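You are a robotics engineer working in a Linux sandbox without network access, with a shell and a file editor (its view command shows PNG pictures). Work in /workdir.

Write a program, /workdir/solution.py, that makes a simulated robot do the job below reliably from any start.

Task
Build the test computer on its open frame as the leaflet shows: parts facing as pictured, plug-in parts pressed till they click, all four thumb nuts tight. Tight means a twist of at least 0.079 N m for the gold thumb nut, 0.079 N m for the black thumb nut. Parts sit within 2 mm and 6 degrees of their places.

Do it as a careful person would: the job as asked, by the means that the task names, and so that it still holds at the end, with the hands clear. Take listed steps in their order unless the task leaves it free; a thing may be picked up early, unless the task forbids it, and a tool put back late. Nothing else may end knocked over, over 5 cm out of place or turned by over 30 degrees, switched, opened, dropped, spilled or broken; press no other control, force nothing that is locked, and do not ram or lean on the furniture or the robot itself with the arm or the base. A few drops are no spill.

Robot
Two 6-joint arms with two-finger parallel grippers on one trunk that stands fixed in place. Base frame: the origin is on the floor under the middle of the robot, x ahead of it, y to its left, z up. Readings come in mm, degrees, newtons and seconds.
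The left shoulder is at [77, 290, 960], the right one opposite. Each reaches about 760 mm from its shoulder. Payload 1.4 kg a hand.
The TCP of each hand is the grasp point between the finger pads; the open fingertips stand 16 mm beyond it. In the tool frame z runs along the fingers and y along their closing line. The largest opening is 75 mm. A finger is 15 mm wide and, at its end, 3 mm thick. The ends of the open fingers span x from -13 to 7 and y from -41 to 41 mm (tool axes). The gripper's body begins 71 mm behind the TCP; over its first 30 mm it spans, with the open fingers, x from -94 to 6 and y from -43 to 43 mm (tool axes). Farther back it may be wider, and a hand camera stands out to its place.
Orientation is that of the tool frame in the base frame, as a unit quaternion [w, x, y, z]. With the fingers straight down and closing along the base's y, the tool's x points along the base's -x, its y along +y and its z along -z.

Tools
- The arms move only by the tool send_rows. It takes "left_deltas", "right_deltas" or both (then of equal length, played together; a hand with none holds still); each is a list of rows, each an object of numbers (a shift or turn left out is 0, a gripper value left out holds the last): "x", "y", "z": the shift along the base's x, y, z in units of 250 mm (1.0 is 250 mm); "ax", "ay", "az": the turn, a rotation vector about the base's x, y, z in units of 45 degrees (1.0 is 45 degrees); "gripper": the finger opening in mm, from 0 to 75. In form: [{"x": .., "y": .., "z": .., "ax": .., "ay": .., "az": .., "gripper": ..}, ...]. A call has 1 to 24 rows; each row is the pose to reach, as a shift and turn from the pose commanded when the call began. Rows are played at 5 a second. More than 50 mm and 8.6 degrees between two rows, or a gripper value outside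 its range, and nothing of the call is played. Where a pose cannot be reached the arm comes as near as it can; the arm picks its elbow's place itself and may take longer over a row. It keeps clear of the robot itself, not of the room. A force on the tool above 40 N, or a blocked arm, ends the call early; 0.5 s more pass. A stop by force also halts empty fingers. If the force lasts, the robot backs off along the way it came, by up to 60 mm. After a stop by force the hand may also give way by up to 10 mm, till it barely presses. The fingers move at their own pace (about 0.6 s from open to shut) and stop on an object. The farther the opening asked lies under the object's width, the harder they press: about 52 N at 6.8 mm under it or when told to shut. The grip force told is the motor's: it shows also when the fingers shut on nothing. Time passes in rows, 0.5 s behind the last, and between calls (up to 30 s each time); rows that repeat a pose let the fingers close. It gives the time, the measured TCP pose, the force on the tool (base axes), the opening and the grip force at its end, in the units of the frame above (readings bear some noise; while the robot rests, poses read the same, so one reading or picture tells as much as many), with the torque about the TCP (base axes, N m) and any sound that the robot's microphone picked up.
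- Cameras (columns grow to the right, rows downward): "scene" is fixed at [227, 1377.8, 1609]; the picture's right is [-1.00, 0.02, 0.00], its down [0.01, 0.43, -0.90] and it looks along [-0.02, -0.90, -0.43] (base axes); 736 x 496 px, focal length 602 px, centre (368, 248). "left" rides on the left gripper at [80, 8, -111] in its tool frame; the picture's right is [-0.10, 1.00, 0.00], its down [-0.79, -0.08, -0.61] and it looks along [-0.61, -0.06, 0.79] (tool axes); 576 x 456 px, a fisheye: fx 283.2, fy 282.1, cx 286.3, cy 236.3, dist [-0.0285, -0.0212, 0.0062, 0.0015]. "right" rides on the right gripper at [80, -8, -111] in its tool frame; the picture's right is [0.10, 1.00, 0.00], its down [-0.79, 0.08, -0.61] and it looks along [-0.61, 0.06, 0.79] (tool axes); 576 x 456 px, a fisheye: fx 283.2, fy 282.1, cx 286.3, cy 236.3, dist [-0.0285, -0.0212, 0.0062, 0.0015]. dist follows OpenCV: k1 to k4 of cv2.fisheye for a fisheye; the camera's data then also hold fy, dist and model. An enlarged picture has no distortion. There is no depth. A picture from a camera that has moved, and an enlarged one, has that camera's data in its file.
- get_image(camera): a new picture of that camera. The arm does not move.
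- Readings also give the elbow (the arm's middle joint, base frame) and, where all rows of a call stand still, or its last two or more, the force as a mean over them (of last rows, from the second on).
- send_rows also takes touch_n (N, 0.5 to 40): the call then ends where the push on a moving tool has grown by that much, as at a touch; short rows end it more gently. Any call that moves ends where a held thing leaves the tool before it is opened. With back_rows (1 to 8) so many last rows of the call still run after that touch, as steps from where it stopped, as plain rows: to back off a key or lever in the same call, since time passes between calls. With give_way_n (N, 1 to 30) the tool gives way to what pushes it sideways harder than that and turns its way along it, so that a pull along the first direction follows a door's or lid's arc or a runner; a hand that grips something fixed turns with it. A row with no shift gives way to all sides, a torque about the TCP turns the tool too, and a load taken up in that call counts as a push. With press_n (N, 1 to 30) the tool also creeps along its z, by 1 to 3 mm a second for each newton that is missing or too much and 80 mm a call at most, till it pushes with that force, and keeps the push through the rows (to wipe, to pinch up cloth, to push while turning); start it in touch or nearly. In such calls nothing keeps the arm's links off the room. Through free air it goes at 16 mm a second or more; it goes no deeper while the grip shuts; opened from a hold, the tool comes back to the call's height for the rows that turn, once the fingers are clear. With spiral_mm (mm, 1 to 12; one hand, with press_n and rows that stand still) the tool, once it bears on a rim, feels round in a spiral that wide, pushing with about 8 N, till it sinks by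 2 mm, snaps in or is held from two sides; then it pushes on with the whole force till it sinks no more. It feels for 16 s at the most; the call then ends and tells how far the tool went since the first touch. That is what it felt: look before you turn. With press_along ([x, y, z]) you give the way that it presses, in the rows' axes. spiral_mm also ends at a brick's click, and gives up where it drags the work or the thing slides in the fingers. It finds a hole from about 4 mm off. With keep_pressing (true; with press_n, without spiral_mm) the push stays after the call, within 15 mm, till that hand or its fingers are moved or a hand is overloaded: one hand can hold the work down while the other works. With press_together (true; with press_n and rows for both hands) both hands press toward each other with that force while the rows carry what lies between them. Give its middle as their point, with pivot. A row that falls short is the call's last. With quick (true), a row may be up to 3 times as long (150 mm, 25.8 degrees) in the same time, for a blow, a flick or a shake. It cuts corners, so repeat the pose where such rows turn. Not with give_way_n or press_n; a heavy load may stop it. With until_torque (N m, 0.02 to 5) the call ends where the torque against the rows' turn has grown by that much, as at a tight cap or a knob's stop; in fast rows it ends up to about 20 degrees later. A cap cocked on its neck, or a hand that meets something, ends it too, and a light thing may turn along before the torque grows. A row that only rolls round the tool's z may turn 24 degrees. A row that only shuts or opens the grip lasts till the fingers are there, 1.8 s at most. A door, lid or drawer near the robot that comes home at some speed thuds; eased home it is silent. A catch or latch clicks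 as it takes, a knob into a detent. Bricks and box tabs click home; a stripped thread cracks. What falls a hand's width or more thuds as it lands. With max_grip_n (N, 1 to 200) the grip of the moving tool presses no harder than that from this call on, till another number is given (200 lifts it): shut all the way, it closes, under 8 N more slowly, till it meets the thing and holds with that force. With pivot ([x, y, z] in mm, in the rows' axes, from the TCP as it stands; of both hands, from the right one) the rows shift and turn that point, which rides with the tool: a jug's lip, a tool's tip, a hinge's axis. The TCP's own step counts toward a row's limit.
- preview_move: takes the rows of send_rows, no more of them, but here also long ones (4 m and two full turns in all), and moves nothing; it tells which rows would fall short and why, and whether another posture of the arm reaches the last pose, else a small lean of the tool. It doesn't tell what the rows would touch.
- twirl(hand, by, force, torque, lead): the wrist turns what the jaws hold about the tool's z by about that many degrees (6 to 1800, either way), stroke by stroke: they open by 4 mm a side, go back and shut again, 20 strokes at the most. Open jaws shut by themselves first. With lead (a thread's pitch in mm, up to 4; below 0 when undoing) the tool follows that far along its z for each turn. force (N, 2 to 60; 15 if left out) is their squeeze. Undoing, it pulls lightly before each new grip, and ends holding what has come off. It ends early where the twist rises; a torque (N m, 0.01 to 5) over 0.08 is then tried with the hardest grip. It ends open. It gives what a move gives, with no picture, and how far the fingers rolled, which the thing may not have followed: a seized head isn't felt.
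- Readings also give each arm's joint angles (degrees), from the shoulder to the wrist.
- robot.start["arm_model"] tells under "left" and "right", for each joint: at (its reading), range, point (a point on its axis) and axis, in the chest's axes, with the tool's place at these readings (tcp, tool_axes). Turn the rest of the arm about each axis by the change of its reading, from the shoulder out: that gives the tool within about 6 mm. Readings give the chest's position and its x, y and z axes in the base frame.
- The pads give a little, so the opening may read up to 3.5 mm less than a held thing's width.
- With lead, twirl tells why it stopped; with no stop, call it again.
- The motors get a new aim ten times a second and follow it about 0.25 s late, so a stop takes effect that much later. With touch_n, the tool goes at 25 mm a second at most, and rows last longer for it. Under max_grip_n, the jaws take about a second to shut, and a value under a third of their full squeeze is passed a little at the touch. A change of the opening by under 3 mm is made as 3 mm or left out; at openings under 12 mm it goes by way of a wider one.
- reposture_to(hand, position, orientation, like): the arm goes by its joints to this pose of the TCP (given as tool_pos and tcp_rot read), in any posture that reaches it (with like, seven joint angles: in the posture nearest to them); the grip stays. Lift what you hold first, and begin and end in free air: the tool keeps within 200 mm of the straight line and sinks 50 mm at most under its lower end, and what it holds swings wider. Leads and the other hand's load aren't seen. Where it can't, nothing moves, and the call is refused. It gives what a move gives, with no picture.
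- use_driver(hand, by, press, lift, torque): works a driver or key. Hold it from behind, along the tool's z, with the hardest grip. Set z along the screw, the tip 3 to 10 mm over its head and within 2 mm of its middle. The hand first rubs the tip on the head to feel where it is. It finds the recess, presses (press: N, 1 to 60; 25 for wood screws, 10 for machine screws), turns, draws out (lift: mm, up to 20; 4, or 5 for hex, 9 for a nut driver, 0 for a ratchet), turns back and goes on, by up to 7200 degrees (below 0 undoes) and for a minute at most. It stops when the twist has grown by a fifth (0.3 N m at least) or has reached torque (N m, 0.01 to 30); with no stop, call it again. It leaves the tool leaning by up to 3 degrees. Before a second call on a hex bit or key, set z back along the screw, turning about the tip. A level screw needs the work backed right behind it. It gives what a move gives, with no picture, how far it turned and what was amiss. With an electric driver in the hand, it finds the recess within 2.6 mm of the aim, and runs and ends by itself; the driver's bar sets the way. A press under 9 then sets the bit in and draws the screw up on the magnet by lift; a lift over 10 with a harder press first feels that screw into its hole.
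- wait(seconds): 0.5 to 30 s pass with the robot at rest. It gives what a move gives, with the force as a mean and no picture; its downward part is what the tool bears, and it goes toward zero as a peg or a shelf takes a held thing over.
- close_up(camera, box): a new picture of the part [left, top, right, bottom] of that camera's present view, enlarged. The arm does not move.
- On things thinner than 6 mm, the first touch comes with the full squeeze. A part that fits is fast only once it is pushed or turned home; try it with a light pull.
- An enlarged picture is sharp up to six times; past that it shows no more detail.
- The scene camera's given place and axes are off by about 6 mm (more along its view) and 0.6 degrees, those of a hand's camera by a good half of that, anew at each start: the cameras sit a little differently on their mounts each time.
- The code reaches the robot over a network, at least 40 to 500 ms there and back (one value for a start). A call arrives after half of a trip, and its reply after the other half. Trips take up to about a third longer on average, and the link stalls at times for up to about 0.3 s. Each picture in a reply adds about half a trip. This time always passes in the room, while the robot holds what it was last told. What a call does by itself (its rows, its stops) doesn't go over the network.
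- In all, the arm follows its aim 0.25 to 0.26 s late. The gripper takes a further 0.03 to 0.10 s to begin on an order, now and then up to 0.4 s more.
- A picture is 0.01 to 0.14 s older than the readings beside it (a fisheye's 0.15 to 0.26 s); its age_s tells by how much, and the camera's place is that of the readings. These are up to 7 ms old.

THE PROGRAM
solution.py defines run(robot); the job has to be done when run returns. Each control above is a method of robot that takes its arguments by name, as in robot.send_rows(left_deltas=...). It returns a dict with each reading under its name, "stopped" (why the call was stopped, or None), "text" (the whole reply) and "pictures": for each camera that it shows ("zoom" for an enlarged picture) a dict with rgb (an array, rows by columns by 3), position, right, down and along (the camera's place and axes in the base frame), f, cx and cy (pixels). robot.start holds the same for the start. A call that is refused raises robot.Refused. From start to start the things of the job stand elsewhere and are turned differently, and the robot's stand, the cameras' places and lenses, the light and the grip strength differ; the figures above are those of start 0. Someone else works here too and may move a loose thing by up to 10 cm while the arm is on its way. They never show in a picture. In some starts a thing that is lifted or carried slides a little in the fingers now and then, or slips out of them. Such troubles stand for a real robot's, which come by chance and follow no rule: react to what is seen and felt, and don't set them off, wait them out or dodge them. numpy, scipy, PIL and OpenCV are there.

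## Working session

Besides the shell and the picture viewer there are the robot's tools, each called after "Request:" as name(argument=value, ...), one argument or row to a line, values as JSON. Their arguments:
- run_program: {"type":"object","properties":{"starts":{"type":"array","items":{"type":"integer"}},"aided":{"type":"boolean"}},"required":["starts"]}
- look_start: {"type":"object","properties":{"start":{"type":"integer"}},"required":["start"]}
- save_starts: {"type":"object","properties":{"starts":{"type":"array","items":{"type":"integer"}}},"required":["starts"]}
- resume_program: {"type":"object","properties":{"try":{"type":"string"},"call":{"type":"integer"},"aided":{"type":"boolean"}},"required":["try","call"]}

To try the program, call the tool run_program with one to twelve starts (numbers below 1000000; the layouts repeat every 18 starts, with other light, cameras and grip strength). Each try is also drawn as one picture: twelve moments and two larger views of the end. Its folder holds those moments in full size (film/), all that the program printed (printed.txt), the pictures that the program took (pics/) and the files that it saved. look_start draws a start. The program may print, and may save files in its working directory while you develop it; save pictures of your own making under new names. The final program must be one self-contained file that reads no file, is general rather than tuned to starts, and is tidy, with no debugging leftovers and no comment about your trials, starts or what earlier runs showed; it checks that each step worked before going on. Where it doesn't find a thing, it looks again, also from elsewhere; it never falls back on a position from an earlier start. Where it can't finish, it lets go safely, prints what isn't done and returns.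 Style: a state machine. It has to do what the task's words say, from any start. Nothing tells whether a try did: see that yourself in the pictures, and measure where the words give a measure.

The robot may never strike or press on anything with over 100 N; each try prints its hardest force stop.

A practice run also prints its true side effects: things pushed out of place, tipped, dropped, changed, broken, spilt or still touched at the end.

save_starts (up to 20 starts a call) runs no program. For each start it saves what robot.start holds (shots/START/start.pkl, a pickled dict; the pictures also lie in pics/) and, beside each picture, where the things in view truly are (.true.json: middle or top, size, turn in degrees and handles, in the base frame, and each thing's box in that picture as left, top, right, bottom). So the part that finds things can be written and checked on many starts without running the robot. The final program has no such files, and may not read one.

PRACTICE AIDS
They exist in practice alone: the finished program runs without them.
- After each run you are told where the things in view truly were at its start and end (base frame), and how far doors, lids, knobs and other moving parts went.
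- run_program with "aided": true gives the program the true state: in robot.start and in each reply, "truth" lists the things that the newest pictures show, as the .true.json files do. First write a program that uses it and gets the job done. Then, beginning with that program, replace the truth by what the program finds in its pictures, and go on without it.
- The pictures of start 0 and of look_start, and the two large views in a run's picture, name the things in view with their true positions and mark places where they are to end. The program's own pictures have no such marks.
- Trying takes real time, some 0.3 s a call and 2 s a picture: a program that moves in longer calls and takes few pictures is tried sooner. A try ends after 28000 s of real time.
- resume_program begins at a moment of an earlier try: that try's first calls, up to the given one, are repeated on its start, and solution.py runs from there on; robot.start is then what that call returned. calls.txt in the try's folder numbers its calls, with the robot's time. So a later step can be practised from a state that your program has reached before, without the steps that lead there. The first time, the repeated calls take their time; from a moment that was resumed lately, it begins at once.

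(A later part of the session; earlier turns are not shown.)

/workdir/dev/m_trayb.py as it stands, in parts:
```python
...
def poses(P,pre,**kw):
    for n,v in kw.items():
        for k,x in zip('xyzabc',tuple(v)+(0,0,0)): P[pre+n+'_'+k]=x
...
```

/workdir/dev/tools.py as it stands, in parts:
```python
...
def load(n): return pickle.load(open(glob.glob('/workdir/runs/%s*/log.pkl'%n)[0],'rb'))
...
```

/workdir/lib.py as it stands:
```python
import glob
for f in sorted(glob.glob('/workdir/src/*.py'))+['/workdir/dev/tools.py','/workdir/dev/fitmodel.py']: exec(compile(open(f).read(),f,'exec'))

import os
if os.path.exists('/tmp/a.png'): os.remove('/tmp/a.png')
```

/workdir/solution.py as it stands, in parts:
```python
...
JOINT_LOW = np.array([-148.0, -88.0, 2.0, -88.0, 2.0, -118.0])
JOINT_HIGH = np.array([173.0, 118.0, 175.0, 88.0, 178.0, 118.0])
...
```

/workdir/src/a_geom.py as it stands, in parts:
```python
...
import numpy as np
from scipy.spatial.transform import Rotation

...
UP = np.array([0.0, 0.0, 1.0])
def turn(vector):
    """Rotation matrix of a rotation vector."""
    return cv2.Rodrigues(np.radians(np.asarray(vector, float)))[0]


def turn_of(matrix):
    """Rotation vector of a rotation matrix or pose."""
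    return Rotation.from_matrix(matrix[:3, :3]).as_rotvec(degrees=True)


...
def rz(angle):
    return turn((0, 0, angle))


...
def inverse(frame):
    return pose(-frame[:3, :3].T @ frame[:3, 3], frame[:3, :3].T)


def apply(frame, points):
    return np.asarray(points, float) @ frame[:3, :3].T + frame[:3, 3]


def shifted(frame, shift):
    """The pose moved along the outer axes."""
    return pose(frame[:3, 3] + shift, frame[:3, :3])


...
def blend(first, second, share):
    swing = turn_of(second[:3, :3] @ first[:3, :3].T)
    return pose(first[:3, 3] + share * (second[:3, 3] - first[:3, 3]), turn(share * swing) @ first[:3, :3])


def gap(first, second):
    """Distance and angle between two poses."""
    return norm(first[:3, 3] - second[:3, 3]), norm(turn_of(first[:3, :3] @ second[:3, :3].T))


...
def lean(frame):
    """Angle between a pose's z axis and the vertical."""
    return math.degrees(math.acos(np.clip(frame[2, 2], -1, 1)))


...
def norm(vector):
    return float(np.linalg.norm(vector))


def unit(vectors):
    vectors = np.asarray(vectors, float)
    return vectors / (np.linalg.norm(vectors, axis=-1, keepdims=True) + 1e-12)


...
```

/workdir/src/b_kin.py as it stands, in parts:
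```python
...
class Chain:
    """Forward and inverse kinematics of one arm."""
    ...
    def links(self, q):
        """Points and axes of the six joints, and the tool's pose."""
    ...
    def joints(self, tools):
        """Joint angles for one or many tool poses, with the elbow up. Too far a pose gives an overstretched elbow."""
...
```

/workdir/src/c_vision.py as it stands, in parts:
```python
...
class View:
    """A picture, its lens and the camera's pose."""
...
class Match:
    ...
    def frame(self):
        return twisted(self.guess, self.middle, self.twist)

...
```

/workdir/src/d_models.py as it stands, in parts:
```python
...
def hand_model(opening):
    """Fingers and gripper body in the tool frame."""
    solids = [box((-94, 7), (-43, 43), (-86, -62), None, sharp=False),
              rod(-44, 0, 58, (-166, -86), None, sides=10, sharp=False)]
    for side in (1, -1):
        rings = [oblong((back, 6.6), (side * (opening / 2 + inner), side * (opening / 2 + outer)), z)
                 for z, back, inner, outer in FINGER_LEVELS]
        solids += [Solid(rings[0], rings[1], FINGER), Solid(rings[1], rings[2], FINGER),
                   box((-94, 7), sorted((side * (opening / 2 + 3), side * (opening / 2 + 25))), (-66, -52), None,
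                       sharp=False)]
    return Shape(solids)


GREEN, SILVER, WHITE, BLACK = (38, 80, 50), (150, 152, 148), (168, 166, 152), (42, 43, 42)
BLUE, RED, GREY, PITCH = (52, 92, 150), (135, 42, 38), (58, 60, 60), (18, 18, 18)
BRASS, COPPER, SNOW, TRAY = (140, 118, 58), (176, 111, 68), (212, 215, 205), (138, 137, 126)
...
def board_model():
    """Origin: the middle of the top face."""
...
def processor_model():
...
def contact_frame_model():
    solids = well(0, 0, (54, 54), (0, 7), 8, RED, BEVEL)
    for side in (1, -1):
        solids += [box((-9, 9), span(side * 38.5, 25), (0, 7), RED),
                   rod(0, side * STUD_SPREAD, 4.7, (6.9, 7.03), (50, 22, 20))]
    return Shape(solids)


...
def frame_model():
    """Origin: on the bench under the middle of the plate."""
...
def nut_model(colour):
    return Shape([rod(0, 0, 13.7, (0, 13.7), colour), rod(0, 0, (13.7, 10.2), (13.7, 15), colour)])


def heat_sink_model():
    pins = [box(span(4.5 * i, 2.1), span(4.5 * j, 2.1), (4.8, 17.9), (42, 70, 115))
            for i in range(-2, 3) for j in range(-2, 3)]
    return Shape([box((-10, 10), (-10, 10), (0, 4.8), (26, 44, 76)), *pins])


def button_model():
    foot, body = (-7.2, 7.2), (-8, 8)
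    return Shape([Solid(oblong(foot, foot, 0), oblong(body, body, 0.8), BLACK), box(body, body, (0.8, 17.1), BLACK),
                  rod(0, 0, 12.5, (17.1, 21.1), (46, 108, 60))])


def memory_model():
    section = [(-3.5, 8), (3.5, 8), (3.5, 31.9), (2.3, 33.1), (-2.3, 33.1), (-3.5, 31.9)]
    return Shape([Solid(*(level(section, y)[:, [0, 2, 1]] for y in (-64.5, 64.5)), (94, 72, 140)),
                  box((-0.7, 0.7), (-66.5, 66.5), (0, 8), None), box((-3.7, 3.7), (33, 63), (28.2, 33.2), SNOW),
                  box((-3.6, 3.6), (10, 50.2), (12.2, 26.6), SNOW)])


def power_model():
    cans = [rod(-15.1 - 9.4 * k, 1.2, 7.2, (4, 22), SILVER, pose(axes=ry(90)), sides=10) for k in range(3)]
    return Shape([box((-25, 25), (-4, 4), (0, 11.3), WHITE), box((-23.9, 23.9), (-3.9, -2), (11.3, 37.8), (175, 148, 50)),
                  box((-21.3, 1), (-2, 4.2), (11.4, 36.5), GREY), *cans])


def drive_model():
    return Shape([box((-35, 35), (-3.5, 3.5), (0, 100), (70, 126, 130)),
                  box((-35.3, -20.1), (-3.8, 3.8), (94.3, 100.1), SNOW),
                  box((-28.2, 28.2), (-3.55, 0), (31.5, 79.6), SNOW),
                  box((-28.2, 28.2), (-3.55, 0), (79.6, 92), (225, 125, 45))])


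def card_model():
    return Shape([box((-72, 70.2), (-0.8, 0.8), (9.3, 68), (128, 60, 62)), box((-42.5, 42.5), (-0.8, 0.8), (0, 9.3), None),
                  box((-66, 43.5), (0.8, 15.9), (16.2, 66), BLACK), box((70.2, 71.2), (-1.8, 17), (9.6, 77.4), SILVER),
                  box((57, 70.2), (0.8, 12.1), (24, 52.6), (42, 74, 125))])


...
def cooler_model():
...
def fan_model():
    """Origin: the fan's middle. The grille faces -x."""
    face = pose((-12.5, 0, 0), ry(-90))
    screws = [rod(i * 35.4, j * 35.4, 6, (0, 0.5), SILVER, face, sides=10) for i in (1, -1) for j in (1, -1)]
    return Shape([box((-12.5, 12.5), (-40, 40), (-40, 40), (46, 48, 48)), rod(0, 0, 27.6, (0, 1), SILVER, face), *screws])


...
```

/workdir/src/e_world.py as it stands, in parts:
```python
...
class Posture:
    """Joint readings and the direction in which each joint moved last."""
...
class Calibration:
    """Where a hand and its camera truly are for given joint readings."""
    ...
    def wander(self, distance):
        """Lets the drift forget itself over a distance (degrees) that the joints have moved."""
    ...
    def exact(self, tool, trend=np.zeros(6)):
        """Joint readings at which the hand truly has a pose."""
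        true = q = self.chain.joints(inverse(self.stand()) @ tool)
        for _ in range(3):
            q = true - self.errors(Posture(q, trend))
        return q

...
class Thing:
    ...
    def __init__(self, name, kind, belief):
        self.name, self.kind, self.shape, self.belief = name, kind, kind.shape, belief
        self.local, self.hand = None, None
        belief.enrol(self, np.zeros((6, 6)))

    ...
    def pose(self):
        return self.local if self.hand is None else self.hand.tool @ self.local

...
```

```bash
cd /workdir && python3 - <<'E'
import re
s=open('src/d_models.py').read()
s=s.replace('''              rod(-44, 0, 58, (-166, -86), None, sides=10, sharp=False)]''','''              rod(-44, 0, 58, (-166, -86), None, sides=10, sharp=False)]''')
open('src/d_models.py','w').write(s)
s=open('src/e_world.py').read()
s=s.replace('''        self.shape, self.belief''','''        self.shape, self.belief''')
open('src/e_world.py','w').write(s)
s=open('src/a_geom.py').read()
s=s.replace('from scipy.spatial.transform','from scipy.spatial import ConvexHull\nfrom scipy.spatial.transform')
open('src/a_geom.py','w').write(s)
E
cat > src/d_parts.py <<'E'


# --------------------------------------------------------------------- kinds

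class Pinch:
    """Two opposite faces for the fingers: their middle, the direction across them and their measures."""

    def __init__(self, middle, across, width, length, height):
        self.middle, self.across, self.width = np.array(middle, float), np.array(across, float), width
        self.size = np.array([length, height], float)


class Kind:
    """A sort of thing: its shape, its telling colour, its weight in newtons and how often it repeats round z."""

    def __init__(self, shape, mark, weight, pinches=(), repeats=1, centre=None):
        self.shape, self.mark, self.weight = shape, np.array(mark, float), weight
        self.pinches, self.repeats = pinches, repeats
        self.centre = shape.middle if centre is None else np.array(centre, float)
        self.rests = self.find_rests()

    def find_rests(self):
        """The poses in which it lies firmly on a level top, upright ones first."""
        hull = ConvexHull(self.shape.corners)
        rests, seen = [], []
        for plane in sorted(hull.equations, key=lambda plane: plane[2]):
            down = plane[:3]
            key = np.r_[down[2], math.hypot(*down[:2]) * np.exp(1j * self.repeats * math.atan2(down[1], down[0]))]
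            if any(np.abs(key - other).max() < 0.1 for other in seen):
                continue
            hinge = np.cross(down, -UP) if abs(down[2]) < 0.9999 else np.array([1.0, 0.0, 0.0])
            rest = pose(axes=turn(unit(hinge) * math.degrees(math.acos(np.clip(-down[2], -1, 1)))))
            centre, corners = apply(rest, self.centre), apply(rest, self.shape.corners)
            floor = corners[:, 2].min()
            foot = cv2.convexHull(corners[corners[:, 2] < floor + 0.1, :2].astype(np.float32))
            if cv2.pointPolygonTest(foot, tuple(centre[:2]), True) > 0.09 * (centre[2] - floor):
                seen.append(key)
                rests.append(shifted(rest, (-centre[0], -centre[1], -floor)))
        return rests


ALONG_X, ALONG_Y = (1, 0, 0), (0, 1, 0)


def square_pinches(width, zs):
    return [Pinch((0, 0, sum(zs) / 2), across, width, width, zs[1] - zs[0]) for across in (ALONG_X, ALONG_Y)]


def nut_kind(colour):
    pinches = [Pinch((0, 0, 6.9), rz(angle)[:, 0], 13.7, 13.7, 13.7) for angle in range(0, 180, 15)]
    return Kind(nut_model(colour), colour, 0.1, pinches, 16)


def catalogue():
    return {
        "frame": Kind(frame_model(), (60, 61, 61), 24.0),
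        "mainboard": Kind(board_model(), GREEN, 3.4, [Pinch((-53.5, 0, 3.5), ALONG_X, 27.3, 60, 7)], centre=(15, 0, 5)),
        "gold nut": nut_kind(GOLD),
        "black nut": nut_kind(BLACK),
        "processor": Kind(processor_model(), SILVER, 0.3, [Pinch((0, 0, 2.3), ALONG_X, 40, 26, 4.7)]),
        "contact frame": Kind(contact_frame_model(), RED, 0.3, [Pinch((0, 0, 3.5), ALONG_X, 54, 54, 7)], 2),
        "heat sink": Kind(heat_sink_model(), (34, 57, 96), 0.1, square_pinches(20, (0, 17.9)), 4, (0, 0, 7)),
        "power module": Kind(power_model(), (175, 148, 50), 0.3, [Pinch((-8, 0.2, 24), ALONG_Y, 8.1, 30, 25)]),
        "memory": Kind(memory_model(), (94, 72, 140), 0.3, [Pinch((0, 0, 20), ALONG_X, 7, 129, 24)]),
        "cooler": Kind(cooler_model(), COPPER, 2.5, [Pinch((0, 0, 70.6), ALONG_X, 35.8, 79.8, 70.3),
                                                     Pinch((0, 0, 6.5), ALONG_Y, 37, 37, 13)], centre=(-3, 0, 52)),
        "fan": Kind(fan_model(), (46, 48, 48), 0.8, [Pinch((0, 0, 0), ALONG_X, 25, 80, 80)]),
        "button": Kind(button_model(), BLACK, 0.1, square_pinches(16, (0.8, 17.1)), 4),
        "drive": Kind(drive_model(), (70, 126, 130), 0.6, [Pinch((0, 0, 50), ALONG_Y, 7, 70, 100)]),
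        "card": Kind(card_model(), (128, 60, 62), 1.5, [Pinch((-11, 7.5, 41), ALONG_Y, 16.7, 109, 50)]),
    }
E
sed -i 's/^BRASS, COPPER, SNOW, TRAY = .*/&\nGOLD = (150, 125, 55)/' src/d_models.py; grep -n "nut" dev/m_small.py | head; cat > src/f_arm.py <<'E'


# ---------------------------------------------------------------------- arms

class Trouble(Exception):
    """A step did not go as it should."""


class Arm:
    """One arm. Poses given to it are true ones: it allows for calibration, friction, load and soft joints."""

    STIFFNESS = np.array([80.0, 80.0, 80.0, 10.0, 10.0, 10.0]) * 1000 * np.pi / 180
    LAG = np.array([0.25, 0.75, 0.6, 0.55, 0.45, 0.33])
    RUN_UP = np.array([0.35, 0.8, 0.8, 0.8, 0.7, 0.7])

    def __init__(self, robot, side, belief):
        self.robot, self.side, self.chain = robot, side, Chain(side)
        self.posture = Posture(np.zeros(6), np.zeros(6))
        self.note(robot.start)
        self.aim = self.posture.q.copy()
        mount = inverse(self.chain.tool(self.aim)) @ View(robot.start["pictures"][side]).read
        self.calibration = Calibration(self.chain, mount, belief)
        self.leads = np.array([-self.LAG, self.LAG])
        self.goal, self.push, self.load, self.gain = self.aim.copy(), np.zeros(3), None, np.ones(3)

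    @property
    def tool(self):
        return self.calibration.tool(self.posture)

    @property
    def eye(self):
        return self.calibration.eye(self.posture)

    def note(self, reply):
        w, x, y, z = reply[self.side + "_tcp_rot"]
        self.posture.q = self.chain.joints(pose(reply[self.side + "_tool_pos"], Rotation.from_quat((x, y, z, w)).as_matrix()))
        self.opening, self.force = reply[self.side + "_gripper_width"], np.array(reply[self.side + "_ft_force"])
        self.reply, self.heard = reply, " ".join(line for line in reply["text"].splitlines() if line.startswith("heard"))

    def picture(self, box=None):
        if box is None:
            picture = self.robot.get_image(camera=self.side)["pictures"][self.side]
        else:
            picture = self.robot.close_up(camera=self.side, box=[float(edge) for edge in box])["pictures"]["zoom"]
        view = View(picture, gain=self.gain)
        self.posture.q = self.chain.joints(view.read @ inverse(self.calibration.mount))
        self.calibration.wander(1.0)
        view.eye = self.eye
        return view

    def yielding(self, q, force, point):
        """Degrees that the joints give way to a force at a point in the tool frame."""
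        points, hinges, tool = self.chain.links(q)
        return (np.cross(apply(tool, point) - points, force) * hinges).sum(1) / self.STIFFNESS

    def command(self, q, way):
        """The joint command under which the arm stops at q when it comes from a given side."""
        aim = q + self.leads.mean(0) + way * (self.leads[1] - self.leads[0]) / 2
        if self.load is not None:
            aim = aim + self.yielding(q, UP * self.load.kind.weight, apply(self.load.local, self.load.kind.centre))
        return aim

    def play(self, aims, **options):
        """Sends joint commands as rows."""
        aims = list(aims)
        while aims:
            part, aims, start = aims[:24], aims[24:], self.chain.tool(self.aim)
            steps = [np.r_[(tool[:3, 3] - start[:3, 3]) / 250, turn_of(tool[:3, :3] @ start[:3, :3].T) / 45]
                     for tool in map(self.chain.tool, part)]
            rows = [dict(zip(("x", "y", "z", "ax", "ay", "az"), map(float, step))) for step in steps]
            self.note(self.robot.send_rows(**{self.side + "_deltas": rows}, **options))
            self.calibration.wander(np.abs(part[-1] - self.aim).max())
            for aim in part:
                self.posture.trend = np.clip(self.posture.trend + (aim - self.aim) / self.LAG, -1, 1)
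                self.aim = aim
            if self.reply["stopped"]:
                reason = self.reply["stopped"]
                self.relax()
                raise Trouble(f"the {self.side} arm was stopped: {reason}")

    def relax(self):
        """Makes the present pose the commanded one."""
        self.aim, self.goal = self.posture.q.copy(), self.posture.q.copy()
        tool = self.chain.tool(self.aim)
        x, y, z, w = Rotation.from_matrix(tool[:3, :3]).as_quat()
        self.note(self.robot.reposture_to(hand=self.side, position=tool[:3, 3].tolist(), orientation=[w, x, y, z]))

    def timed(self, aims, speed):
        """Rows along a string of commands that start and end gently. speed: millimetres a row at the most."""
        aims = np.array([self.aim, *aims])
        shares = np.linspace(0, 1, 9)[1:, None]
        fine = np.vstack([aims[:1], *(a + shares * (b - a) for a, b in zip(aims, aims[1:]))])
        tools = [self.chain.tool(q) for q in fine]
        steps = [gap(a, b) for a, b in zip(tools, tools[1:])]
        clock = np.cumsum([0.0] + [max(far / speed, wide / min(7.5, speed / 3)) + 1e-9 for far, wide in steps])
        count = math.ceil(clock[-1]) + 2
        pace = np.minimum(np.minimum(np.arange(1, count + 1), np.arange(count, 0, -1)), 3.0)
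        pace = np.full(count, 1.0) if count < 5 else pace
        while clock[-1] * pace.max() / pace.sum() > 1.0:
            pace = np.insert(pace, len(pace) // 2, pace.max())
        moments = np.cumsum(pace) / pace.sum() * clock[-1]
        rows = np.stack([np.interp(moments, clock, joint) for joint in fine.T], 1)
        return [*rows, rows[-1]]

    def commands(self, path):
        """Commands for a string of joint positions, each leading in the direction in which the joint moves."""
        aims, way, last = [], self.posture.trend, self.goal
        for q in path:
            way = np.clip(way + (q - last) / 0.1, -1, 1)
            aims.append(self.command(q, way))
            last = q
        return aims

    def follow(self, path, speed=40.0):
        self.play(self.timed(self.commands(path), speed))
        self.goal = path[-1]

    def line(self, start, end):
        """Joint positions along the straight way between two poses."""
        count = math.ceil(max(gap(start, end)) / 8) + 1
        path = [self.calibration.exact(blend(start, end, share)) for share in np.linspace(0, 1, count + 1)[1:]]
        return [within_range(q) for q in path]

    def slide(self, tool, speed=12.0):
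        self.follow(self.line(self.tool, tool), speed)

    def approach(self, tool, back):
        """Comes to a pose from a little way back, with every joint running up from a known side."""
        start = within_range(self.calibration.exact(shifted(tool, back)))
        step = self.calibration.exact(tool) - start
        way = np.where(np.abs(step) > 0.15, np.sign(step), (1, 1, 1, 1, 1, self.chain.mirror))
        q = self.calibration.exact(tool, way)
        behind = q - way * np.maximum(np.abs(step), self.RUN_UP)
        first, second, last = self.command(behind, -way), self.command(behind, way), self.command(q, way)
        count = max(4, math.ceil(norm(back) / 6))
        rows = self.timed([first], 15.0) + [second + (last - second) * share for share in np.linspace(0, 1, count + 1)]
        self.play([*rows, last])
        self.goal, side = q, (way > 0).astype(int)
        miss = np.clip(q - self.posture.q, -1.0, 1.0)
        self.leads[side, np.arange(6)] += 0.65 * miss
        self.leads[1 - side, np.arange(6)] += 0.3 * miss

    def grip(self, opening):
        self.note(self.robot.send_rows(**{self.side + "_deltas": [{"gripper": float(np.clip(opening, 0, 75))}] * 3}))


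def within_range(q):
    return np.clip(q, np.maximum(JOINT_LOW, (-180, -180, 18, -180, -180, -180)), JOINT_HIGH)
E
python3 - <<'E'
exec(open('/workdir/lib.py').read())
K=catalogue()
for n,k in K.items(): print(n,[(round(lean(r)),(r[2,:3]).round(2).tolist()) for r in k.rests])
E
```

```text
3:def nut(g): return Shape([rod(0,0,g['nd'],(0,g['nh']),BLACK),rod(0,0,(g['nd'],g['nt']),(g['nh'],g['nz']),BLACK)])
11:def model(g): return [(sink(g),pose((g['hx'],g['hy'],740),rz(g['ha']))),(nut(g),pose((g['nx'],g['ny'],740))),(button(g),pose((g['bx'],g['by'],748),rz(g['ba'])@ry(90))@pose((0,0,-10.5)))]
frame [(0, [0.0, 0.0, 1.0])]
mainboard [(0, [0.0, 0.0, 1.0]), (171, [0.16, 0.0, -0.99])]
gold nut [(0, [0.0, 0.0, 1.0]), (90, [-0.98, 0.2, 0.0]), (180, [0.0, 0.0, -1.0])]
black nut [(0, [0.0, 0.0, 1.0]), (90, [-0.98, 0.2, 0.0]), (180, [0.0, 0.0, -1.0])]
processor [(0, [0.0, 0.0, 1.0]), (180, [0.0, 0.0, -1.0])]
contact frame [(0, [0.0, 0.0, 1.0]), (90, [-1.0, 0.0, 0.0]), (180, [0.0, 0.0, -1.0])]
heat sink [(0, [0.0, 0.0, 1.0]), (90, [0.0, 1.0, 0.0]), (180, [0.0, 0.0, -1.0])]
power module [(0, [0.0, 0.0, 1.0]), (90, [0.02, -1.0, 0.0]), (90, [-0.0, 1.0, -0.0])]
memory [(90, [1.0, 0.0, 0.01]), (90, [-1.0, 0.0, 0.01]), (180, [0.0, 0.0, -1.0])]
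cooler [(0, [0.0, 0.0, 1.0]), (40, [0.64, 0.0, 0.77]), (90, [-0.09, 1.0, 0.0]), (90, [-0.09, -1.0, 0.0]), (90, [-1.0, 0.0, -0.01]), (118, [0.88, 0.0, -0.47]), (180, [0.0, 0.0, -1.0])]
fan [(0, [0.0, 0.0, 1.0]), (90, [-1.0, 0.0, 0.0]), (90, [0.0, 1.0, 0.0]), (90, [0.0, -1.0, 0.0]), (90, [1.0, 0.0, 0.0]), (180, [0.0, 0.0, -1.0])]
button [(0, [0.0, 0.0, 1.0]), (90, [0.0, -1.0, 0.0]), (180, [0.0, 0.0, -1.0])]
drive [(90, [0.0, 1.0, 0.0]), (90, [0.0, -1.0, 0.0]), (90, [1.0, 0.0, 0.0]), (90, [-1.0, 0.0, 0.0])]
card [(90, [0.01, 1.0, 0.0]), (90, [0.01, -1.0, 0.0]), (90, [-1.0, 0.0, 0.0]), (169, [0.08, -0.16, -0.98])]
```

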